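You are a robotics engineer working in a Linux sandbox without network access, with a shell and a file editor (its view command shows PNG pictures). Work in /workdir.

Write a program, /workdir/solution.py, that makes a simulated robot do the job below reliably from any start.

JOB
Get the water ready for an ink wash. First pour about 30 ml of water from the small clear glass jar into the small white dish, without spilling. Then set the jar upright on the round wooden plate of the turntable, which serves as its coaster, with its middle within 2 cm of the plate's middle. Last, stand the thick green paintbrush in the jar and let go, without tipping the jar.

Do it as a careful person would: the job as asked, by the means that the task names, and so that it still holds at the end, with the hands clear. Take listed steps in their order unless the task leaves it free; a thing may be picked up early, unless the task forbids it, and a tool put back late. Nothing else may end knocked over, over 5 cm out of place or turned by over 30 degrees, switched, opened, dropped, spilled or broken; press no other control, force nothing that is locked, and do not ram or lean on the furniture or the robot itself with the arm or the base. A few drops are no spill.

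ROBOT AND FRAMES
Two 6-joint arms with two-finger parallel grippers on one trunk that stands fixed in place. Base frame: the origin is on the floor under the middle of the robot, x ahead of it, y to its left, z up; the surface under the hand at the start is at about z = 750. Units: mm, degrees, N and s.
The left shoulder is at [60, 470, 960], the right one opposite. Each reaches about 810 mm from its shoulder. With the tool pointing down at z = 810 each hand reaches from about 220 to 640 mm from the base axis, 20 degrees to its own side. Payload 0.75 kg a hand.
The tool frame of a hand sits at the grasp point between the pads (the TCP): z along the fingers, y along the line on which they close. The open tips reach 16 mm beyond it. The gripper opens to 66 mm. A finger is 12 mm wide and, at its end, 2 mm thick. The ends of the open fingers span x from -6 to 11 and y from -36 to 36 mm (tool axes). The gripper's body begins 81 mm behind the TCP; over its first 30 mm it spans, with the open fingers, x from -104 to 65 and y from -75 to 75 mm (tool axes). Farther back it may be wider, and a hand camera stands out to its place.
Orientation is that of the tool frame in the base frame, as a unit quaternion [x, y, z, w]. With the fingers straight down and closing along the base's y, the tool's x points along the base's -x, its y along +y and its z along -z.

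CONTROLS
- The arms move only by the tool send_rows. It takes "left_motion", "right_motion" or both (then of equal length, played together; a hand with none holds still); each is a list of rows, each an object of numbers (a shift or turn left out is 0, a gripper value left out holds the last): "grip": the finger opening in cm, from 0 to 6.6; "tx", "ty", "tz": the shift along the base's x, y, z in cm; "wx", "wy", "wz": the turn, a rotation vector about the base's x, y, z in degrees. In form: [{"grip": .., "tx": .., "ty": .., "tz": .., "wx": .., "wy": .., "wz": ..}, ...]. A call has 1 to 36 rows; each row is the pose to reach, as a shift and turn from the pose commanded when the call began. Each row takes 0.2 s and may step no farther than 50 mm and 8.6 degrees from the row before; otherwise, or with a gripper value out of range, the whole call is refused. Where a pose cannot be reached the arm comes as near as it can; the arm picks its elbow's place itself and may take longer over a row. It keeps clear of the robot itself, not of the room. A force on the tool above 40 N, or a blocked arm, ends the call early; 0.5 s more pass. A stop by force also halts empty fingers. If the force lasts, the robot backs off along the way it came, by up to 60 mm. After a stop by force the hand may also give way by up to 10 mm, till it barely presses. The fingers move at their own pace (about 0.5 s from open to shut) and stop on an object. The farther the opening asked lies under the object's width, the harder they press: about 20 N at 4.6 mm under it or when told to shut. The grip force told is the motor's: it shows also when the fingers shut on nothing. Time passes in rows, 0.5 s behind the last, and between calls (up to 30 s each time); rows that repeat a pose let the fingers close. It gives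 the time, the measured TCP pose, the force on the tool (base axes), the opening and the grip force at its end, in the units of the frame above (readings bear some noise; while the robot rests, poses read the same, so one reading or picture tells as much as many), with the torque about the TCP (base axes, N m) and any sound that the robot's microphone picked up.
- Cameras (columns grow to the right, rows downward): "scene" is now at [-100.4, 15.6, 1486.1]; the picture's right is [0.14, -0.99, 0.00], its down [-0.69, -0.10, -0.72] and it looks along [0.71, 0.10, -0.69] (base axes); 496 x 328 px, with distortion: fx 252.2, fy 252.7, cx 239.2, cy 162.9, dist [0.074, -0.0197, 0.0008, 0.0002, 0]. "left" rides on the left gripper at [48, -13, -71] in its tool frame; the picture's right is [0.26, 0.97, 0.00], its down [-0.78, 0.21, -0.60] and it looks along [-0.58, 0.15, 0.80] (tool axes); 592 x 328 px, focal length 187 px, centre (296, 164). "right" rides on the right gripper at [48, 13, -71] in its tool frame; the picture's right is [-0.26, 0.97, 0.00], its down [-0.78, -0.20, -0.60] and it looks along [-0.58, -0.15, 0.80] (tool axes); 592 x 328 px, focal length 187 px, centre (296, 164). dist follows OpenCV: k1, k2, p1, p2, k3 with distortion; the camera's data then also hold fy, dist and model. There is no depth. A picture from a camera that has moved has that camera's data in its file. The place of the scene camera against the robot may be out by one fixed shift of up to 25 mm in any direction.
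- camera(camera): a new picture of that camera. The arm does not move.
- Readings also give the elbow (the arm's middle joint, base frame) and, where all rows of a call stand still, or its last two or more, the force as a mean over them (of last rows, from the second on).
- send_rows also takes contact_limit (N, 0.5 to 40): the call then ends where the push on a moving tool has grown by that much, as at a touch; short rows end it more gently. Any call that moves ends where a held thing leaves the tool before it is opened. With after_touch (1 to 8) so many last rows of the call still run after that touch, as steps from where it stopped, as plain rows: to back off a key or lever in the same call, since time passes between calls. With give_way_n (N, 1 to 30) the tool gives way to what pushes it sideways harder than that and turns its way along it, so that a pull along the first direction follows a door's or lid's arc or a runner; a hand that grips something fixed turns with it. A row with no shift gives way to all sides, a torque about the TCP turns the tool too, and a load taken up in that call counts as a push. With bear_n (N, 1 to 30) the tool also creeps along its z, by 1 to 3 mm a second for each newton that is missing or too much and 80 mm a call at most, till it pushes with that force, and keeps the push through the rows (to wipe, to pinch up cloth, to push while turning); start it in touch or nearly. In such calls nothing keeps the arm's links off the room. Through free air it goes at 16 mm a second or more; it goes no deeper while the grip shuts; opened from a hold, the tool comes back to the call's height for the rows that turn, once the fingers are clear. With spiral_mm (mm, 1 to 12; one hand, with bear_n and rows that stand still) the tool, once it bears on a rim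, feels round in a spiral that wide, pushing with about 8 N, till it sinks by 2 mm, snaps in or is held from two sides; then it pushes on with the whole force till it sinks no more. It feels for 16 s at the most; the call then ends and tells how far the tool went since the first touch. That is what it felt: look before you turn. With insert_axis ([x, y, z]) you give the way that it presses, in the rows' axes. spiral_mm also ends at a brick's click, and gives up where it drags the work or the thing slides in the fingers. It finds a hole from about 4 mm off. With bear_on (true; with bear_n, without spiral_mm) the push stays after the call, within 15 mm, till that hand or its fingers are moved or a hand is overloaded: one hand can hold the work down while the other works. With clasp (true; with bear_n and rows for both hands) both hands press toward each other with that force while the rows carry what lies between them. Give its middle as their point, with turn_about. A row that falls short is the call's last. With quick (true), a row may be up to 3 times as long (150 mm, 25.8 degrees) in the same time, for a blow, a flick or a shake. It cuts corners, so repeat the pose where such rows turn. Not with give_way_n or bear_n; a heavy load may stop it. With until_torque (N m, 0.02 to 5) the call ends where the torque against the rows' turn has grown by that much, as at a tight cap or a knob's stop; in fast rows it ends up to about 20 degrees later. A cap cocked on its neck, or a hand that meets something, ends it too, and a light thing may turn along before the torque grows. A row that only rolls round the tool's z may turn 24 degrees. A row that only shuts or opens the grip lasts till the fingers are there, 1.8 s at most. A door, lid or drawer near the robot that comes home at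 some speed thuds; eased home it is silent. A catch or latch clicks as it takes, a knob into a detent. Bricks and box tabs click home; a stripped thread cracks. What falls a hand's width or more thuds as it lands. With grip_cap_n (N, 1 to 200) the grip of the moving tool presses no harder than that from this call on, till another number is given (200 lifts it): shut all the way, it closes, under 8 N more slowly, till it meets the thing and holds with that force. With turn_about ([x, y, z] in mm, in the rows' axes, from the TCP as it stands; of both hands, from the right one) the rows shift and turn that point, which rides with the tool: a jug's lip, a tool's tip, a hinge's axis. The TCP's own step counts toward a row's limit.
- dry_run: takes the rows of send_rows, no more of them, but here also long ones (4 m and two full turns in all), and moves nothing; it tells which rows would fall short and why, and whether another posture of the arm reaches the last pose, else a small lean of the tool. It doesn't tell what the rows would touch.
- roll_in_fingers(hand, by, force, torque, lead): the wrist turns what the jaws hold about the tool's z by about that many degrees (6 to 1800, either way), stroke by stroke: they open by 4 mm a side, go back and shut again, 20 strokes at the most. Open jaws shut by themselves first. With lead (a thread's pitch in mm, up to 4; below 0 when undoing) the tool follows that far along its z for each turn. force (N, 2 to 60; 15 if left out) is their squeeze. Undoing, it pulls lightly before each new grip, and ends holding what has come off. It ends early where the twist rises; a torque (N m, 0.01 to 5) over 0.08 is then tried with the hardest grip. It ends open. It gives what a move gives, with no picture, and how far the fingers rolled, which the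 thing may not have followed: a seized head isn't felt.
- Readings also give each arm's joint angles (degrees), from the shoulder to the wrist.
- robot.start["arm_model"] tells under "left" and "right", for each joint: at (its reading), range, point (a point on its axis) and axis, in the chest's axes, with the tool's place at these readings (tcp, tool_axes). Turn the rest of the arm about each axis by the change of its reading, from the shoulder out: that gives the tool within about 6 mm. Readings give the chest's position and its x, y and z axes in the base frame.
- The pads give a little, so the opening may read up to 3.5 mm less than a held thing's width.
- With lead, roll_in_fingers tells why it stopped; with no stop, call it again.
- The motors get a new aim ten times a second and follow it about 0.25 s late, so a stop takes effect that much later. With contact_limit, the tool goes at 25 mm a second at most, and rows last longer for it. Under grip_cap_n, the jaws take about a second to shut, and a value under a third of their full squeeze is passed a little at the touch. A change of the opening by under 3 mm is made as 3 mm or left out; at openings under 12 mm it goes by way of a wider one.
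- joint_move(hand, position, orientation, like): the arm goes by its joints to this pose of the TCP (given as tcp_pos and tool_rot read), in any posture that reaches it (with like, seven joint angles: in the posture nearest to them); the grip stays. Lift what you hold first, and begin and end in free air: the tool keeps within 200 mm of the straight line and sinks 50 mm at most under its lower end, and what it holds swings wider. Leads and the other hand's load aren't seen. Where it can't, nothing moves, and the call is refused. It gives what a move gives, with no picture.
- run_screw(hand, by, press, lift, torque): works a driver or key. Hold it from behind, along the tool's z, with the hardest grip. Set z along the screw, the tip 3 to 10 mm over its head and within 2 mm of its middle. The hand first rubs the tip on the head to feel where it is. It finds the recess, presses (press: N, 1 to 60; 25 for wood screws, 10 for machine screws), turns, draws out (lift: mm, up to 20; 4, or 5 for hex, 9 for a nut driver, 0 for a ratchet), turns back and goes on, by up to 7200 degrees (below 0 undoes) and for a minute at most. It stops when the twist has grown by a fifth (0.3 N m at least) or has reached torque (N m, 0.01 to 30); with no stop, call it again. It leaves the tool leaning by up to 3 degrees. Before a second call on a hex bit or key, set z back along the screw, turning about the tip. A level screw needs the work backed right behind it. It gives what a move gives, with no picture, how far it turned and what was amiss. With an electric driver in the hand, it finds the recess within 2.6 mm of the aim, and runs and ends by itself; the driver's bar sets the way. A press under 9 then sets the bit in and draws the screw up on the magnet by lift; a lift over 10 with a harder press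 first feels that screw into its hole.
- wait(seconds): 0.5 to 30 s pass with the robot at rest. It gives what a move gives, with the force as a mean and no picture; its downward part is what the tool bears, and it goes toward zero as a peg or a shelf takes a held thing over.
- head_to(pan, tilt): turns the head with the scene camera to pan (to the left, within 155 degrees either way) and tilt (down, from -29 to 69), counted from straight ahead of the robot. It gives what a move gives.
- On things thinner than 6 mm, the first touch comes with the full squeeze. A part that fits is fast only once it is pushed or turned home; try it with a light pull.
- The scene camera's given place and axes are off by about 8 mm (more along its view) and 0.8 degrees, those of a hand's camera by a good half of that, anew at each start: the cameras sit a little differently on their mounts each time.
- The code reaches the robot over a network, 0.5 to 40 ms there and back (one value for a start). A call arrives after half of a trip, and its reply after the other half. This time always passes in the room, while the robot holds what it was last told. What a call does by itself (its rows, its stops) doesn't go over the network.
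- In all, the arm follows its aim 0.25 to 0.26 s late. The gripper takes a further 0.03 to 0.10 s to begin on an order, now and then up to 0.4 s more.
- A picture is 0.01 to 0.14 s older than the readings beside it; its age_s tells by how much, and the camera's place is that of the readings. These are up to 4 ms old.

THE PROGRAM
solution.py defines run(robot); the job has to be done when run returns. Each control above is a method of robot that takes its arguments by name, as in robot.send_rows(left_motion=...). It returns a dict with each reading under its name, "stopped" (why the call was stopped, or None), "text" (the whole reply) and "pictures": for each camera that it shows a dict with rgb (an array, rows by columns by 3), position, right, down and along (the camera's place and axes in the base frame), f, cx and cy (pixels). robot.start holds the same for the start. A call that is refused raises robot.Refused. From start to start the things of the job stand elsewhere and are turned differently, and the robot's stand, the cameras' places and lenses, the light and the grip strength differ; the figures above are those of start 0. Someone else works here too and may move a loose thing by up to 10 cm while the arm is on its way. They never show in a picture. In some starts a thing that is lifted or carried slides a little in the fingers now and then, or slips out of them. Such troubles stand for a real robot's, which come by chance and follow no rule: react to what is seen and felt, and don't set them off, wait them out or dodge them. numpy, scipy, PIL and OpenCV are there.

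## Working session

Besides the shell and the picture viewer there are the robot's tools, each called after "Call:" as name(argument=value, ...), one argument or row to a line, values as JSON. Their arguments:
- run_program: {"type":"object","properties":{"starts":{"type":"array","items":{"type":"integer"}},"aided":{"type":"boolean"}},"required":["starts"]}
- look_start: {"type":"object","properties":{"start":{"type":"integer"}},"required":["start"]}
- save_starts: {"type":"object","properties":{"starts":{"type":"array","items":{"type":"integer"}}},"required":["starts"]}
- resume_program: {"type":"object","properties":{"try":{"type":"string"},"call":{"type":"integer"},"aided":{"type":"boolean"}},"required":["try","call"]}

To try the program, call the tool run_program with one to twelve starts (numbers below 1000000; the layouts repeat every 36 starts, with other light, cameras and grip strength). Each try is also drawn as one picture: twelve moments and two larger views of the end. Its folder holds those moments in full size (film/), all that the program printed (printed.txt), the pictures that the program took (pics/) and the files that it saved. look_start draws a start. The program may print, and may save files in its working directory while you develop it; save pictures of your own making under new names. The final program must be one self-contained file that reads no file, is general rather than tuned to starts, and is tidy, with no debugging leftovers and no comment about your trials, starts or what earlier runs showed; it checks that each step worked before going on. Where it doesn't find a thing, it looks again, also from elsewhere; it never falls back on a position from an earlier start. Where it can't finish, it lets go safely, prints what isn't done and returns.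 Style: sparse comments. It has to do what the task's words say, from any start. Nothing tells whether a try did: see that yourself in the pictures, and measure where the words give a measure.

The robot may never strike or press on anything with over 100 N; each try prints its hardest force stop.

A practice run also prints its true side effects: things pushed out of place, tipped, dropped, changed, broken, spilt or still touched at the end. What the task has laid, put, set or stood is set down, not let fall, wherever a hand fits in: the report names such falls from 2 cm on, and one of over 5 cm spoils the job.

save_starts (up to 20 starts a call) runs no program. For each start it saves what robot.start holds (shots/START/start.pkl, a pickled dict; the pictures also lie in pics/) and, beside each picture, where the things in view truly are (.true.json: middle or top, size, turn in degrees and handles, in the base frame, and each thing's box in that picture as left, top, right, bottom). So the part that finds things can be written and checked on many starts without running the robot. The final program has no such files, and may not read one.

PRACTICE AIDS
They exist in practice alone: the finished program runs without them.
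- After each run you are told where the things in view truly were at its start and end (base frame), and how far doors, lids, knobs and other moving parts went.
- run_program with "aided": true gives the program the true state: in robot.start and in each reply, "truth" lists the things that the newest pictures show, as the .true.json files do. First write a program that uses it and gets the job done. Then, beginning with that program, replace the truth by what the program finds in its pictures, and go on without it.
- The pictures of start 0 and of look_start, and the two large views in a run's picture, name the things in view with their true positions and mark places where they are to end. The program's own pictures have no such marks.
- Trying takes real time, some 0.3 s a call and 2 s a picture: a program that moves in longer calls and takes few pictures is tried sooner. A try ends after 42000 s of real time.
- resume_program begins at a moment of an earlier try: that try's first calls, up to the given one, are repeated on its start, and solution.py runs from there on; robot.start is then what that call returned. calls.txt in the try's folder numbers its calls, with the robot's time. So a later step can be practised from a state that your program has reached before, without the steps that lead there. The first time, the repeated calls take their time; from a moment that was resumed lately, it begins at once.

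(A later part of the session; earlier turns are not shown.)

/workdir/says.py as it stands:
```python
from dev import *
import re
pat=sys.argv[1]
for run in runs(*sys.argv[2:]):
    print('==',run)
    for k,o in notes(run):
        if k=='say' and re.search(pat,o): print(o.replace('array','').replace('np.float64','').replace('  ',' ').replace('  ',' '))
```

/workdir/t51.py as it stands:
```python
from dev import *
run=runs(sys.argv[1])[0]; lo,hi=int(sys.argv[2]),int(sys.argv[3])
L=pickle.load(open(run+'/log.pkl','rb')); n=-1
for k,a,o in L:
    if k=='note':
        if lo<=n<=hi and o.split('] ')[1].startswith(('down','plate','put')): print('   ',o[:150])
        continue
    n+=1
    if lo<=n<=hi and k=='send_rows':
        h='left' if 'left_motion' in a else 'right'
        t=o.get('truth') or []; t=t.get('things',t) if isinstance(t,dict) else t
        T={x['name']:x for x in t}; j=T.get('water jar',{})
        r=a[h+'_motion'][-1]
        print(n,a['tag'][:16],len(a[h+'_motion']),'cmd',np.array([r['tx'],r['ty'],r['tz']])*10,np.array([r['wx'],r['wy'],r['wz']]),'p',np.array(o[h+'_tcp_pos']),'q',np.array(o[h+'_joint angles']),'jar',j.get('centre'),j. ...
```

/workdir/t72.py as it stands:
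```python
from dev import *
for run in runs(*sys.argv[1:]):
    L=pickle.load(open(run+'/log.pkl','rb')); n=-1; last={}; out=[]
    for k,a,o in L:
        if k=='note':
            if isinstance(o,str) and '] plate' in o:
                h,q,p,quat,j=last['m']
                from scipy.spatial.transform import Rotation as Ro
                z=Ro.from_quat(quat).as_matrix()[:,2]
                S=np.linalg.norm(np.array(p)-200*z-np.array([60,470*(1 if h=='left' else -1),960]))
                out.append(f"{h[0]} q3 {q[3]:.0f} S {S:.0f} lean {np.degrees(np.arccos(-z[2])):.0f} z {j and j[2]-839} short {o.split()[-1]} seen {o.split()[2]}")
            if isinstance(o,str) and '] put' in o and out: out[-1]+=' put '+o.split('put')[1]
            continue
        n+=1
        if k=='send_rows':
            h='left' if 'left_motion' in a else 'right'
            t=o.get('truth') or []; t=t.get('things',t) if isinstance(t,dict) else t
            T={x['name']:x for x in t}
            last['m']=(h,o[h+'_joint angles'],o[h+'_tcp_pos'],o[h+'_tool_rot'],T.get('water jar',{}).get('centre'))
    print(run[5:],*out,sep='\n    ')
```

Call:
run_program(
  starts=[20,32,77,303,307,5,7,15,22,23,11,26],
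  aided=true,
)

```text
start 20: the program ran to its end; ended at 211 s after 142 calls; force stops 0; side effects: none; picture: runs/041_start20/film.png
truly, at the start (base frame, mm): water jar middle [488.0, 59.0, 794.0], turned 81.0 degrees; mixing dish middle [525.0, 208.0, 765.0], turned -70.0 degrees; turntable top [470.0, -150.0, 795.0], turned -90.0 degrees; ink brush middle [470.0, -300.0, 756.0], turned -90.0 degrees; turntable plate middle [470.0, -150.0, 788.0], turned to -0.0 degrees (shut 0.0, open 360.0)
truly, at the end (base frame, mm): water jar middle [469.0, -150.0, 839.0], turned 59.0 degrees; mixing dish middle [525.0, 208.0, 765.0], turned -70.0 degrees; turntable top [470.0, -150.0, 795.0], turned -86.0 degrees; ink brush middle [471.0, -132.0, 880.0], turned -101.0 degrees; turntable plate middle [470.0, -150.0, 788.0], turned to 4.2 degrees (shut 0.0, open 360.0)
truly, parts that move: turntable plate turns from 0 (shut) to 360 (open) degrees: -0 at the start, -2.3 to 4.2 on the way, 4.2 at the end
The dish holds about 29 ml.

start 32: the program ran to its end; ended at 216 s after 152 calls; force stops 0; side effects: none; picture: runs/041_start32/film.png
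truly, at the start (base frame, mm): water jar middle [436.0, 77.0, 794.0], turned 100.0 degrees; mixing dish middle [574.0, 304.0, 765.0], turned 38.0 degrees; turntable top [470.0, -150.0, 795.0], turned -90.0 degrees; ink brush middle [470.0, -300.0, 756.0], turned -90.0 degrees; turntable plate middle [470.0, -150.0, 788.0], turned to -0.0 degrees (shut 0.0, open 360.0)
truly, at the end (base frame, mm): water jar middle [470.0, -150.0, 839.0], turned 80.0 degrees; mixing dish middle [574.0, 304.0, 765.0], turned 38.0 degrees; turntable top [470.0, -150.0, 795.0], turned -93.0 degrees; ink brush middle [478.0, -133.0, 880.0], turned -87.0 degrees; turntable plate middle [470.0, -150.0, 788.0], turned to -2.5 degrees (shut 0.0, open 360.0)
truly, parts that move: turntable plate turns from 0 (shut) to 360 (open) degrees: -0 at the start, -2.5 to 0.5 on the way, -2.5 at the end
recover 54 ['pour', 'put_on_plate', 'carry']
The dish holds about 28 ml.

start 77: the program ran to its end; ended at 215 s after 149 calls; force stops 0; side effects: none; picture: runs/041_start77/film.png
truly, at the start (base frame, mm): water jar middle [629.0, 137.0, 794.0], turned 9.0 degrees; mixing dish middle [528.0, 305.0, 765.0], turned 106.0 degrees; turntable top [520.0, -100.0, 795.0], turned -90.0 degrees; ink brush middle [520.0, -250.0, 756.0], turned -90.0 degrees; turntable plate middle [520.0, -100.0, 788.0], turned to -0.0 degrees (shut 0.0, open 360.0)
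truly, at the end (base frame, mm): water jar middle [522.0, -100.0, 839.0], turned -18.0 degrees; mixing dish middle [528.0, 305.0, 765.0], turned 106.0 degrees; turntable top [520.0, -100.0, 795.0], turned -85.0 degrees; ink brush middle [529.0, -83.0, 880.0], turned -60.0 degrees
truly, parts that move: turntable plate turns from 0 (shut) to 360 (open) degrees: -0 at the start, -4.3 to 5.5 on the way, 5.5 at the end
The dish holds about 33 ml.

start 303: the program ran to its end; ended at 305 s after 215 calls; force stops 0; side effects: none; picture: runs/041_start303/film.png
truly, at the start (base frame, mm): water jar middle [402.0, 96.0, 794.0], turned -1.0 degrees; mixing dish middle [547.0, 302.0, 765.0], turned -78.0 degrees; turntable top [470.0, -150.0, 795.0], turned -90.0 degrees; ink brush middle [470.0, -300.0, 756.0], turned -90.0 degrees; turntable plate middle [470.0, -150.0, 788.0], turned to -0.0 degrees (shut 0.0, open 360.0)
truly, at the end (base frame, mm): water jar middle [471.0, -154.0, 839.0], turned -12.0 degrees; mixing dish middle [547.0, 302.0, 765.0], turned -78.0 degrees; turntable top [470.0, -150.0, 795.0], turned -88.0 degrees; ink brush middle [478.0, -136.0, 880.0], turned -73.0 degrees; turntable plate middle [470.0, -150.0, 788.0], turned to 1.8 degrees (shut 0.0, open 360.0)
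truly, parts that move: turntable plate turns from 0 (shut) to 360 (open) degrees: -0 at the start, -0.6 to 2.4 on the way, 1.8 at the end
recover 38 ['pour', 'dip', 'watch_dish']
The dish holds about 32 ml.
recover 126 ['place_jar', 'take_jar', 'check_grip']

start 307: the program ran to its end; ended at 270 s after 184 calls; force stops 0; side effects: none; picture: runs/041_start307/film.png
truly, at the start (base frame, mm): water jar middle [582.0, 249.0, 794.0], turned 117.0 degrees; mixing dish middle [545.0, 396.0, 765.0], turned 152.0 degrees; turntable top [520.0, -50.0, 795.0], turned -90.0 degrees; ink brush middle [520.0, -200.0, 756.0], turned -90.0 degrees; turntable plate middle [520.0, -50.0, 788.0], turned to -0.0 degrees (shut 0.0, open 360.0)
truly, at the end (base frame, mm): water jar middle [522.0, -51.0, 839.0], turned 77.0 degrees; mixing dish middle [545.0, 396.0, 765.0], turned 152.0 degrees; turntable top [520.0, -50.0, 795.0], turned -93.0 degrees; ink brush middle [527.0, -33.0, 880.0], turned -81.0 degrees
truly, parts that move: turntable plate turns from 0 (shut) to 360 (open) degrees: -0 at the start, -3.1 to 0.5 on the way, -3.1 at the end
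recover 49 ['pour', 'put_on_plate', 'carry', 'check_grip']
The dish holds about 30 ml.

start 5: the program ran to its end; ended at 211 s after 153 calls; force stops 0; side effects: none; picture: runs/041_start5/film.png
truly, at the start (base frame, mm): water jar middle [629.0, 137.0, 794.0], turned 9.0 degrees; mixing dish middle [528.0, 305.0, 765.0], turned 106.0 degrees; turntable top [520.0, -100.0, 795.0], turned -90.0 degrees; ink brush middle [520.0, -250.0, 756.0], turned -90.0 degrees; turntable plate middle [520.0, -100.0, 788.0], turned to -0.0 degrees (shut 0.0, open 360.0)
truly, at the end (base frame, mm): water jar middle [524.0, -107.0, 839.0], turned -31.0 degrees; mixing dish middle [528.0, 305.0, 765.0], turned 106.0 degrees; turntable top [520.0, -100.0, 795.0], turned -153.0 degrees; ink brush middle [531.0, -90.0, 880.0], turned -47.0 degrees
truly, parts that move: turntable plate turns from 0 (shut) to 360 (open) degrees: -0 at the start, -63.3 to 0.2 on the way, -63.3 at the end
The dish holds about 32 ml.

start 7: the program ran to its end; ended at 213 s after 147 calls; force stops 0; side effects: none; picture: runs/041_start7/film.png
truly, at the start (base frame, mm): water jar middle [518.0, 61.0, 794.0], turned 0.0 degrees; mixing dish middle [576.0, 248.0, 765.0], turned -97.0 degrees; turntable top [520.0, -100.0, 795.0], turned -90.0 degrees; ink brush middle [520.0, -250.0, 756.0], turned -90.0 degrees; turntable plate middle [520.0, -100.0, 788.0], turned to -0.0 degrees (shut 0.0, open 360.0)
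truly, at the end (base frame, mm): water jar middle [521.0, -99.0, 839.0], turned -15.0 degrees; mixing dish middle [576.0, 248.0, 765.0], turned -97.0 degrees; turntable top [520.0, -100.0, 795.0], turned -92.0 degrees; ink brush middle [520.0, -122.0, 890.0], turned -78.0 degrees
truly, parts that move: turntable plate turns from 0 (shut) to 360 (open) degrees: -0 at the start, -2.2 to 1.1 on the way, -2.2 at the end
The dish holds about 31 ml.

start 15: the program ran to its end; ended at 211 s after 153 calls; force stops 0; side effects: none; picture: runs/041_start15/film.png
truly, at the start (base frame, mm): water jar middle [402.0, 96.0, 794.0], turned -1.0 degrees; mixing dish middle [547.0, 302.0, 765.0], turned -78.0 degrees; turntable top [470.0, -150.0, 795.0], turned -90.0 degrees; ink brush middle [470.0, -300.0, 756.0], turned -90.0 degrees; turntable plate middle [470.0, -150.0, 788.0], turned to -0.0 degrees (shut 0.0, open 360.0)
truly, at the end (base frame, mm): water jar middle [471.0, -148.0, 839.0], turned -18.0 degrees; mixing dish middle [547.0, 302.0, 765.0], turned -78.0 degrees; turntable top [470.0, -150.0, 795.0], turned -91.0 degrees; ink brush middle [480.0, -132.0, 880.0], turned -87.0 degrees; turntable plate middle [470.0, -150.0, 788.0], turned to -0.9 degrees (shut 0.0, open 360.0)
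truly, parts that move: turntable plate turns from 0 (shut) to 360 (open) degrees: -0 at the start, -1.4 to 3.4 on the way, -0.9 at the end
The dish holds about 26 ml.

start 22: the program ran to its end; ended at 203 s after 144 calls; force stops 0; side effects: none; picture: runs/041_start22/film.png
truly, at the start (base frame, mm): water jar middle [444.0, 154.0, 794.0], turned 165.0 degrees; mixing dish middle [455.0, 290.0, 765.0], turned 9.0 degrees; turntable top [470.0, -150.0, 795.0], turned -90.0 degrees; ink brush middle [470.0, -300.0, 756.0], turned -90.0 degrees; turntable plate middle [470.0, -150.0, 788.0], turned to -0.0 degrees (shut 0.0, open 360.0)
truly, at the end (base frame, mm): water jar middle [471.0, -149.0, 839.0], turned 141.0 degrees; mixing dish middle [455.0, 290.0, 765.0], turned 9.0 degrees; turntable top [470.0, -150.0, 795.0], turned -88.0 degrees; ink brush middle [482.0, -134.0, 880.0], turned -31.0 degrees; turntable plate middle [470.0, -150.0, 788.0], turned to 2.0 degrees (shut 0.0, open 360.0)
truly, parts that move: turntable plate turns from 0 (shut) to 360 (open) degrees: -0 at the start, -1.1 to 2 on the way, 2 at the end
The dish holds about 31 ml.

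start 23: the program ran to its end; ended at 209 s after 147 calls; force stops 0; side effects: none; picture: runs/041_start23/film.png
truly, at the start (base frame, mm): water jar middle [496.0, 102.0, 794.0], turned -28.0 degrees; mixing dish middle [550.0, 289.0, 765.0], turned -49.0 degrees; turntable top [520.0, -100.0, 795.0], turned -90.0 degrees; ink brush middle [520.0, -250.0, 756.0], turned -90.0 degrees; turntable plate middle [520.0, -100.0, 788.0], turned to -0.0 degrees (shut 0.0, open 360.0)
truly, at the end (base frame, mm): water jar middle [521.0, -99.0, 839.0], turned -43.0 degrees; mixing dish middle [550.0, 289.0, 765.0], turned -49.0 degrees; turntable top [520.0, -100.0, 795.0], turned -87.0 degrees; ink brush middle [528.0, -82.0, 880.0], turned -82.0 degrees
truly, parts that move: turntable plate turns from 0 (shut) to 360 (open) degrees: -0 at the start, -0 to 2.9 on the way, 2.8 at the end
The dish holds about 26 ml.

start 11: the program ran to its end; ended at 260 s after 186 calls; force stops 0; side effects: none; picture: runs/041_start11/film.png
truly, at the start (base frame, mm): water jar middle [550.0, 73.0, 794.0], turned 64.0 degrees; mixing dish middle [398.0, 314.0, 765.0], turned 118.0 degrees; turntable top [470.0, -100.0, 795.0], turned -90.0 degrees; ink brush middle [470.0, -250.0, 756.0], turned -90.0 degrees; turntable plate middle [470.0, -100.0, 788.0], turned to -0.0 degrees (shut 0.0, open 360.0)
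truly, at the end (base frame, mm): water jar middle [471.0, -98.0, 839.0], turned 39.0 degrees; mixing dish middle [398.0, 314.0, 765.0], turned 118.0 degrees; turntable top [470.0, -100.0, 795.0], turned -96.0 degrees; ink brush middle [478.0, -80.0, 880.0], turned -77.0 degrees; turntable plate middle [470.0, -100.0, 788.0], turned to -6.2 degrees (shut 0.0, open 360.0)
truly, parts that move: turntable plate turns from 0 (shut) to 360 (open) degrees: -0 at the start, -6.2 to -0 on the way, -6.2 at the end
The dish holds about 31 ml.

start 26: the program ran to its end; ended at 164 s after 112 calls; force stops 0; side effects: none; picture: runs/041_start26/film.png
truly, at the start (base frame, mm): water jar middle [573.0, 146.0, 794.0], turned 165.0 degrees; mixing dish middle [371.0, 346.0, 765.0], turned -139.0 degrees; turntable top [470.0, -50.0, 795.0], turned -90.0 degrees; ink brush middle [470.0, -200.0, 756.0], turned -90.0 degrees; turntable plate middle [470.0, -50.0, 788.0], turned to -0.0 degrees (shut 0.0, open 360.0)
truly, at the end (base frame, mm): water jar middle [464.0, -54.0, 839.0], turned 141.0 degrees; mixing dish middle [371.0, 346.0, 765.0], turned -140.0 degrees; turntable top [470.0, -50.0, 795.0], turned -90.0 degrees; ink brush middle [472.0, -37.0, 880.0], turned -30.0 degrees
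truly, parts that move: turntable plate turns from 0 (shut) to 360 (open) degrees: -0 at the start, -0.1 to -0 on the way, -0.1 at the end
The dish holds about 31 ml.
```

```bash
cd /workdir && python3 says.py 'EARLY|GAUGE' 041 | tr '\n' ' ' | sed 's/== /\n/g'; echo; python3 t72.py 041; python3 says.py 'plate |leg|down|put|RECOV' 041_start5 | cut -c1-150; python3 t51.py 041_start5 44 96 | cut -c1-175
```

```text
runs/041_start5 [45] EARLY 0.81 0.74 11.27 31.58 [64] GAUGE 1.00 11.10 32.26 
runs/041_start7 [42] EARLY 0.90 0.83 11.29 31.50 [62] GAUGE 0.96 11.34 31.31 
runs/041_start11 [47] EARLY 0.86 0.82 11.93 28.96 [68] GAUGE 0.99 11.52 30.58 
runs/041_start15 [42] EARLY 0.79 0.75 12.95 25.05 [65] GAUGE 1.00 12.80 25.63 
runs/041_start20 [39] EARLY 0.80 0.74 11.97 28.82 [61] GAUGE 1.00 12.04 28.54 
runs/041_start22 [38] EARLY 0.76 0.73 11.26 31.61 [57] GAUGE 0.99 11.32 31.38 
runs/041_start23 [41] EARLY 0.78 0.70 13.43 23.24 [61] GAUGE 0.99 12.76 25.76 
runs/041_start26 [44] EARLY 0.79 0.78 11.32 31.36 [62] GAUGE 0.98 11.32 31.40 
runs/041_start32 [43] EARLY 0.59 0.70 12.50 26.78 [67] GAUGE 1.00 12.18 28.00 
runs/041_start77 [43] EARLY 0.97 0.71 10.87 33.18 [63] GAUGE 1.00 10.81 33.43 
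runs/041_start303 [82] EARLY 0.58 0.69 11.93 28.98 [102] GAUGE 1.00 11.16 32.02 
runs/041_start307 [41] EARLY 0.69 0.73 12.08 28.40 [62] GAUGE 0.99 11.74 29.72 
041_start5
    l q3 46 S 578 lean 38 z 11.0 short 64.00 seen 0.54 put  [[487.0, -69.0, 842.0], 7]
    r q3 73 S 519 lean 27 z 13.0 short 0.00 seen 0.38 put  [[526.0, -101.0, 842.0], 6]
041_start7
    l q3 42 S 585 lean 30 z 16.0 short 68.00 seen 0.72 put  [[487.0, -43.0, 840.0], 3]
    r q3 77 S 510 lean 33 z 9.0 short 0.00 seen 0.49 put  [[521.0, -98.0, 839.0], 0]
041_start11
    l q3 46 S 579 lean 28 z 9.0 short 44.00 seen 0.62 put  [[439.0, -59.0, 839.0], 1]
    r q3 86 S 481 lean 30 z 12.0 short 0.00 seen 0.36 put  [[473.0, -96.0, 839.0], 0]
    r q3 88 S 476 lean 30 z 13.0 short 0.00 seen 0.43 put  [[471.0, -98.0, 839.0], 0]
041_start15
    l q3 45 S 580 lean 35 z 14.0 short 68.00 seen 0.64 put  [[442.0, -92.0, 839.0], 1]
    r q3 98 S 440 lean 28 z 12.0 short 0.00 seen 0.61 put  [[470.0, -148.0, 840.0], 1]
041_start20
    l q3 38 S 589 lean 33 z 14.0 short 66.00 seen 0.66 put  [[439.0, -97.0, 839.0], 0]
    r q3 94 S 456 lean 25 z 13.0 short 0.00 seen 0.38 put  [[470.0, -150.0, 839.0], 0]
041_start22
    l q3 43 S 583 lean 36 z 8.0 short 68.00 seen 0.78 put  [[431.0, -100.0, 845.0], 2]
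    r q3 96 S 448 lean 28 z 9.0 short 0.00 seen 0.49 put  [[471.0, -149.0, 839.0], 0]
041_start23
    l q3 40 S 587 lean 28 z 14.0 short 68.00 seen 0.62 put  [[478.0, -49.0, 840.0], 2]
    r q3 78 S 506 lean 31 z 9.0 short 0.00 seen 0.56 put  [[520.0, -99.0, 839.0], 0]
041_start26
    l q3 46 S 578 lean 31 z 6.0 short 0.00 seen 0.45 put  [[466.0, -54.0, 839.0], 1]
041_start32
    l q3 40 S 587 lean 29 z 16.0 short 68.00 seen 0.60 put  [[434.0, -86.0, 839.0], 0]
    r q3 96 S 448 lean 31 z 12.0 short 0.00 seen 0.45 put  [[470.0, -150.0, 839.0], 0]
041_start77
    l q3 44 S 582 lean 36 z 12.0 short 56.00 seen 0.71 put  [[476.0, -58.0, 840.0], 1]
    r q3 80 S 500 lean 33 z 12.0 short 0.00 seen 0.49 put  [[524.0, -101.0, 840.0], 1]
041_start303
    l q3 33 S 595 lean 32 z 13.0 short 68.00 seen 0.45 put  [[435.0, -96.0, 844.0], 1] put  [[429.0, -82.0, 841.0], 4]
    r q3 97 S 444 lean 31 z 16.0 short 0.00 seen 0.43 put  [[470.0, -153.0, 840.0], 1]
041_start307
    l q3 47 S 576 lean 32 z 10.0 short 60.00 seen 0.49 put  [[500.0, -24.0, 842.0], 7]
    r q3 60 S 551 lean 29 z 11.0 short 0.00 seen 0.56 put  [[522.0, -51.0, 839.0], 0]
== runs/041_start5
[3] see plate left None
[5] see plate left (([ 514. , -100.9, 801.1]), ([-3.4, 4.1]), (0.87))
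[7] see plate left (([508.9, -91.8, 789.3]), ([-2.9, 4.6]), (0.75))
[31] leg [594.1 181.9 827.5] 11.00 [-2.7 0.6 1.9]
[33] leg [548. 204.6 802.3] 11.00 [ 1.6 -1.4 3.4]
[35] leg [502. 227.3 777. ] 11.00 [0.9 0.4 4.2]
[46] leg [506. 159.3 835.6] 11.00 [-0.7 1.4 -3.5]
[48] leg [504.4 92.7 821.7] 11.00 [ 0.9 -0.6 -2. ]
[50] leg [487.6 78.6 807.9] 11.00 [ 0.1 0.8 -3.8]
[53] leg [501.4 -40.6 794. ] 61.00 [-2.3 1.6 -2.2]
[54] plate 0.54 [7.7 0.2 1.4] [-3.1 0.3 38.6] short 64.00
[58] down [ 8.7 -19.4 6.2] 5.96
[58] put [[487.0, -69.0, 842.0], 7]
[72] see plate right (([495.5, -88.2, 802.8]), ([-3.6, -0.3]), (0.8))
[90] leg [495.1 -73.6 794. ] 12.00 [-0.5 -0.2 0.5]
[91] plate 0.38 [ 13.8 -10.3 -0.6] [-1.2 -2.9 36.2] short 0.00
[98] down [ 7.5 -4.1 7.3] 5.25
[98] put [[526.0, -101.0, 842.0], 6]
[107] see plate right (([499.3, -81.9, 799.4]), ([0.2, 1.4]), (0.99))
[126] down [ 3.5 1.1 -6.9] 4.58
[152] see plate right (([502.5, -81.4, 793.8]), ([0.6, 1.2]), (0.82))
44 dip<pour 15 cmd [-23.5 -59.4 -45.2] [34.2 -5.6  0.5] p [496.3 191.1 847.5] q [ 27.3  25.3   0.  105.5  41.5  21.  -15.6] jar [495.0, 206.0, 805.0] 1 21.0 -90.0
46 go<carry 6 cmd [-11.9 -65.4  -1.3] [  0.3  -2.1 -17.3] p [485.9 127.9 843.6] q [ 31.9  30.9   0.   96.6  44.1  28.  -28.3] jar [492.0, 142.0, 800.0] 1 4.0 -90.0
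48 go<carry 5 cmd [ -5.1 -65.3   2.9] [-0.4  0.3 -5.8] p [481.9  61.  845.5] q [ 37.6  37.4   0.   84.   37.8  33.  -20.7] jar [490.0, 73.0, 801.0] 1 -1.0 -90.0
50 go<carry 2 cmd [-17.8 -12.4  21.1] [-1.9 -1.7 -1.9] p [464.1  49.1 844. ] q [ 39.4  36.9   0.   85.6  40.   32.3 -23. ] jar [472.0, 60.0, 799.0] 1 -3.0 -90.0
52 go<carry 3 cmd [ 1.3 -2.9 60.2] [-0.5 -1.4 -0.4] p [465.9  46.6 897.3] q [ 39.5  32.    0.   83.1  34.2  37.4 -16. ] jar [477.0, 56.0, 853.0] 4 -3.0 -90.0
53 go<carry 6 cmd [  -0.1 -113.7  -26.7] [ 1.7  1.8 -8.7] p [466.5 -67.9 895.7] q [46.9 52.3  0.  45.9 26.6 52.6 -5.9] jar [482.0, -62.0, 850.0] 6 -11.0 -90.0
    [54] plate 0.54 [7.7 0.2 1.4] [-3.1  0.3 38.6] short 64.00
55 touch_down<set_d 3 cmd [ 1.  -2.1 -2.7] [-0.6 -0.3 -0.1] p [469.1 -70.5 893.7] q [46.9 53.4  0.  44.4 26.3 52.8 -5.9] jar [485.0, -65.0, 849.0] 7 -12.0 -90.0
56 touch_down<set_d 3 cmd [ 0.5 -0.4 -4. ] [ 0. -0.  0.] p [469.1 -70.7 891.6] q [46.9 53.6  0.  44.3 26.3 52.7 -6. ] jar [485.0, -65.0, 847.0] 7 -12.0 -90.0
57 touch_down<set_d 3 cmd [ 0.5 -0.4 -4. ] [ 0. -0.  0.] p [470.5 -73.  888.2] q [46.9 54.1  0.  44.1 26.8 51.9 -6.5] jar [486.0, -68.0, 843.0] 7 -12.0 -90.0
58 touch_down<set_d 3 cmd [ 0.5 -0.4 -4. ] [ 0. -0.  0.] p [470.9 -73.8 887.6] q [46.9 54.2  0.  44.2 27.  51.4 -6.8] jar [487.0, -69.0, 842.0] 7 -12.0 -90.0
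    [58] down [  8.7 -19.4   6.2] 5.96
    [58] put [[487.0, -69.0, 842.0], 7]
59 release<set_down 3 cmd [0. 0. 0.] [0. 0. 0.] p [471.9 -74.6 888.3] q [46.9 54.2  0.  44.2 27.1 51.  -7.1] jar [489.0, -69.0, 841.0] 5 -16.0 -93.0
60 release<set_down 8 cmd [-11.1  44.3  76.2] [-0.8 -0.7  0.1] p [459.6 -32.8 940.5] q [44.9 41.1  0.  58.6 28.3 51.3 -9.1] jar [486.0, -70.0, 839.0] 0 -26.0 -94.0
61 search<gauge_dis 11 cmd [ -3.7 360.9  42.2] [24.5  5.6 28.5] p [ 459.2  325.5 1002.1] q [17.2  4.1  0.  97.5  6.3 64.2 -0.2] jar [486.0, -70.0, 839.0] 0 -26.0 -94.0
63 search<gauge_dis 4 cmd [  46.2   -1.7 -109.4] [0.9 1.  2.5] p [497.  326.7 902.9] q [ 16.2  16.6   0.  100.    6.   49.4  -0.3] jar [486.0, -70.0, 839.0] 0 -26.0 -94.0
65 park<place_jar 3 cmd [-2.4 -2.1 90.2] [-1.  -1.9 -1.3] p [498.  325.6 973.5] q [16.1 12.2  0.  92.1  5.8 61.7  0. ] jar [486.0, -70.0, 839.0] 0 -26.0 -94.0
66 park<place_jar 7 cmd [-215.1   53.    78.3] [-0.8  1.6 -2.3] p [ 290.7  379.9 1071.7] q [ 15.8 -31.    0.  118.1   7.   78.3  -1. ] jar [486.0, -70.0, 839.0] 0 -26.0 -94.0
67 search<place_jar 10 cmd [145.4 298.5  13.1] [ 0.2 -2.7 27.5] p [ 441.6 -104.6 1075.4] q [43.8 23.   0.  56.9 -0.1 82.3  0.1] jar [486.0, -70.0, 839.0] 0 -26.0 -94.0
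69 search<place_jar 3 cmd [ 29.1  10.5 -81.2] [ 1.1 -1.  -0.9] p [ 469.7  -93.2 1001.1] q [42.5 27.1  0.  64.9  0.5 68.4 -1.1] jar [486.0, -70.0, 839.0] 0 -26.0 -94.0
71 jar_offset<place 2 cmd [ 30.7 -32.4  42.7] [-4.2 -1.7 -4.4] p [ 497.8 -124.5 1036.4] q [39.7 28.9  0.  54.9 -4.  78.  -0.3] jar [486.0, -70.0, 839.0] 0 -26.0 -94.0
73 approach_jar<pla 5 cmd [-59.4  33.  -44.4] [16.9  2.4  7.4] p [443.9 -94.4 979.1] q [40.2 20.3  0.  82.1 14.2 53.4 -9.9] jar [486.0, -70.0, 839.0] 0 -26.0 -94.0
75 approach_jar<pla 3 cmd [ 11.7  28.2 -51.6] [-0.1  0.8  0.9] p [452.  -68.5 940.6] q [ 41.4  26.4   0.   80.3  16.   48.6 -11.4] jar [486.0, -70.0, 839.0] 0 -26.0 -94.0
77 approach_jar<pla 2 cmd [  4.1   8.4 -19.7] [ 0.   0.1 -0.7] p [454.9 -59.5 920.4] q [ 42.1  29.1   0.   79.8  16.1  46.  -11. ] jar [486.0, -70.0, 839.0] 0 -26.0 -94.0
79 take_jar<place_j 6 cmd [  6.5  19.6 -39.3] [ 0.  -0.3  0.8] p [461.6 -40.4 881. ] q [ 43.2  35.3   0.   77.   16.6  42.5 -11.6] jar [486.0, -70.0, 839.0] 0 -26.0 -94.0
81 take_jar<place_j 2 cmd [-3.9 -9.1 23.2] [ 1.  -0.8 -0.5] p [456.5 -44.9 886.7] q [ 43.2  33.6   0.   78.9  16.6  42.3 -11.4] jar [486.0, -70.0, 839.0] 0 -26.0 -94.0
83 take_jar<place_j 1 cmd [  6.    4.3 -22.6] [-1.1  1.5 -0. ] p [461.  -42.7 882.7] q [ 43.   34.8   0.   77.5  16.7  42.6 -11.3] jar [486.0, -70.0, 839.0] 0 -26.0 -94.0
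85 take_jar<place_j 5 cmd [0. 0. 0.] [0. 0. 0.] p [462.6 -43.1 881.8] q [ 42.8  35.1   0.   77.2  17.1  42.9 -11.6] jar [484.0, -69.0, 839.0] 0 -28.0 -95.0
87 go<take_jar 3 cmd [ 3.   0.8 37.4] [ 1.4 -2.  -0.4] p [462.9 -44.5 888.6] q [ 42.8  34.5   0.   76.7  16.1  44.  -10.4] jar [485.0, -71.0, 845.0] 0 -28.0 -95.0
88 go<take_jar 2 cmd [-2.4  3.2  5.4] [ 0.  -0.   0.2] p [463.3 -42.7 894.2] q [43.  34.4  0.  75.8 15.5 44.8 -9.5] jar [485.0, -69.0, 851.0] 0 -28.0 -95.0
90 go<carry 3 cmd [ 24.  -21.1 -25.9] [-2.3  2.1 -1.7] p [486.5 -60.1 894.4] q [ 40.1  35.7   0.   73.2  15.5  47.1 -10.6] jar [507.0, -87.0, 852.0] 1 -29.0 -95.0
    [91] plate 0.38 [ 13.8 -10.3  -0.6] [-1.2 -2.9 36.2] short 0.00
92 go<touch_down 3 cmd [14.  -8.8 -1.1] [ 0.8  0.8 -2.8] p [497.4 -64.3 898.9] q [38.8 36.1  0.  71.7 16.4 47.8 -9.6] jar [511.0, -82.0, 845.0] 13 -31.0 -95.0
93 go<touch_down 2 cmd [  1.3  -9.6 -13.2] [-1.7 -0.3  0.5] p [498.9 -64.7 898.3] q [38.8 36.1  0.  72.1 16.2 46.9 -9.9] jar [513.0, -83.0, 844.0] 12 -32.0 -96.0
94 go<touch_down 2 cmd [ 5.5 -2.3  1.8] [-0.5 -0.2  0.1] p [504.  -69.8 898.2] q [ 38.3  36.3   0.   71.5  15.4  47.4 -10.3] jar [519.0, -88.0, 844.0] 12 -31.0 -96.0
95 touch_down<set_d 3 cmd [ -3.9  -1.8 -10.7] [-0.1  0.8 -0.3] p [504.3 -69.3 897.6] q [ 38.3  36.2   0.   71.9  15.8  46.8 -10.5] jar [519.0, -88.0, 844.0] 11 -31.0 -96.0
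96 touch_down<set_d 3 cmd [-0.1 -0.  -4. ] [0. 0. 0.] p [504.  -68.3 896.9] q [ 38.3  36.2   0.   72.2  16.2  46.3 -10.8] jar [519.0, -88.0, 844.0] 11 -31.0 -96.0
```

```bash
cd /workdir && python3 says.py 'hang|low|end' 041_start7 | cut -c1-250;  python3 says.py 'held|dish |RECOV|put' 041_start303 | cut -c1-200 | awk -F'[][]' '$2>=22 && $2<=48'; python3 says.py 'held|leg|RECOV|put' 041_start32 | cut -c1-200 | awk -F'[][]' '$2>=46 && $2<=100'; ls runs/041_start7/film
```

```text
== runs/041_start7
[128] hang [ 7. 33.9 30.5] [ 0.5 0.5 57.3] miss [ -6.9 -33.8 -15.5] [[528.0, -64.0, 1010.0], 0, [915.0, 1105.0]] [521.0, -99.0, 839.0] [ 517.2 -101.6 881. ]
[133] hang [-2.5 0.9 17.9] [ 1.1 -0.5 57.3] miss [ 2.8 -1. -2.9] [[519.0, -99.0, 997.0], 1, [901.0, 1092.0]] [521.0, -99.0, 839.0] [ 517.2 -101.6 881. ]
[137] low [[516.0, -99.0, 895.0], 1, [800.0, 990.0]]
[143] end True [[520.0, -122.0, 890.0], 17, [797.0, 983.0]]
== runs/041_start77
[130] hang [ 2.3 -0.4 33.6] [ 3.1 11.9 56. ] miss [ -1.5 3.5 -18.9] [[529.0, -78.0, 1012.0], 11, [916.0, 1107.0]] [522.0, -100.0, 839.0] [512.4 -91.5 881. ]
[136] hang [ 2.8 -0.3 14.5] [ 3.1 13.4 55.6] miss [-2. 3.8 0.1] [[529.0, -73.0, 994.0], 12, [899.0, 1089.0]] [522.0, -100.0, 839.0] [512.4 -91.5 881. ]
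[139] low [[515.0, -93.0, 899.0], 12, [803.0, 994.0]]
[145] end True [[529.0, -83.0, 880.0], 31, [794.0, 967.0]]
[23] see dish left None
[27] held 0.40 [-6. 26.6 -8.9] axis [-27.6 -14.6 -48. ] tilt 0.13 w 5.30 wet 0.63 41.65 true [[400.0, 94.0, 794.0], 1]
[29] held 0.42 [-5.5 25.9 -8.5] axis [-27.3 -15.5 -47.9] tilt 0.70 w 5.30 wet 0.63 41.24 true [[398.0, 95.0, 803.0], 1]
[31] held 0.45 [-4.9 26.6 -9.8] axis [-28. -13.5 -48.2] tilt 2.10 w 5.30 wet 0.53 38.80 true [[436.0, 132.0, 806.0], 0]
[33] held 0.56 [-5.2 26.8 -9.6] axis [-27.5 -13.5 -48.4] tilt 0.17 w 5.30 wet 0.61 40.25 true [[475.0, 170.0, 801.0], 2]
[35] held 0.63 [-5.1 26.7 -9.8] axis [-27.3 -14. -48.4] tilt 0.47 w 5.30 wet 0.50 40.27 true [[513.0, 208.0, 805.0], 2]
[35] dish 0.56 [-3.8 -5.9 3.7]
[37] held 0.66 [ -4.8 26.5 -10. ] axis [-28. -14. -48.] tilt 27.59 w 5.30 wet 0.52 37.62 true [[522.0, 229.0, 813.0], 26]
[37] dish 0.19 [-4.4 -3.2 5.4]
[38] RECOVER [' File "solution.py", line 892, in watch_dish', ' raise Lost'] ['attempt', 'work', 'pour', 'dip', 'watch_dish']
[43] put [[518.0, 203.0, 796.0], 4]
[46] leg [512.2 82.6 826.6] 11.00 [ 0.8 1.5 -2.5]
[47] held 0.42 [-6.2 25.9 -8.4] axis [-26.4 -16.4 -48.1] tilt 0.34 w 5.50 wet 0.65 49.34 true [[499.0, 92.0, 804.0], 1]
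[48] leg [489. 25.4 815.7] 11.00 [-0.1 -0.3 -1.7]
[49] held 0.43 [-6.2 25.5 -8.2] axis [-25.9 -16.8 -48.3] tilt 0.68 w 5.50 wet 0.65 49.59 true [[476.0, 34.0, 805.0], 1]
[50] leg [459.4 15.3 804.9] 11.00 [ 0.9 0.1 -2.7]
[51] held 0.38 [-6. 25.7 -8.5] axis [-26.2 -16.5 -48.2] tilt 0.70 w 5.50 wet 0.73 49.17 true [[447.0, 25.0, 804.0], 2]
[53] leg [442.5 -89.1 794. ] 61.00 [-1.6 1.8 -1. ]
[54] held 0.40 [-6.1 25.8 -8. ] axis [-26.4 -16.6 -48.1] tilt 0.17 w 5.50 wet 0.70 49.10 true [[430.0, -78.0, 855.0], 1]
[54] RECOVER [' File "solution.py", line 827, in carry', ' raise Lost'] ['attempt', 'work', 'pour', 'put_on_plate', 'carry']
[60] put [[434.0, -86.0, 839.0], 0]
[85] held 0.59 [ -5.4 -25.2 -11.5] axis [-22.2 17.9 -49.7] tilt 3.41 w 5.20 wet 0.68 48.58 true [[434.0, -82.0, 840.0], 3]
[87] held 0.52 [ -5.2 -25.1 -11.8] axis [-22.5 17.7 -49.6] tilt 3.39 w 4.80 wet 0.49 47.06 true [[434.0, -84.0, 850.0], 3]
[88] leg [ 468.4 -152.7 794. ] 12.00 [-1.4 -0.5 -0.1]
[89] held 0.50 [ -5.5 -25.1 -11.6] axis [-22. 17.9 -49.8] tilt 0.21 w 4.80 wet 0.61 49.15 true [[460.0, -145.0, 851.0], 0]
[94] put [[470.0, -150.0, 839.0], 0]
00_0s.png
01_23s.png
02_37s.png
03_54s.png
04_69s.png
05_85s.png
06_100s.png
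07_121s.png
08_137s.png
09_162s.png
10_183s.png
11_213s.png
```

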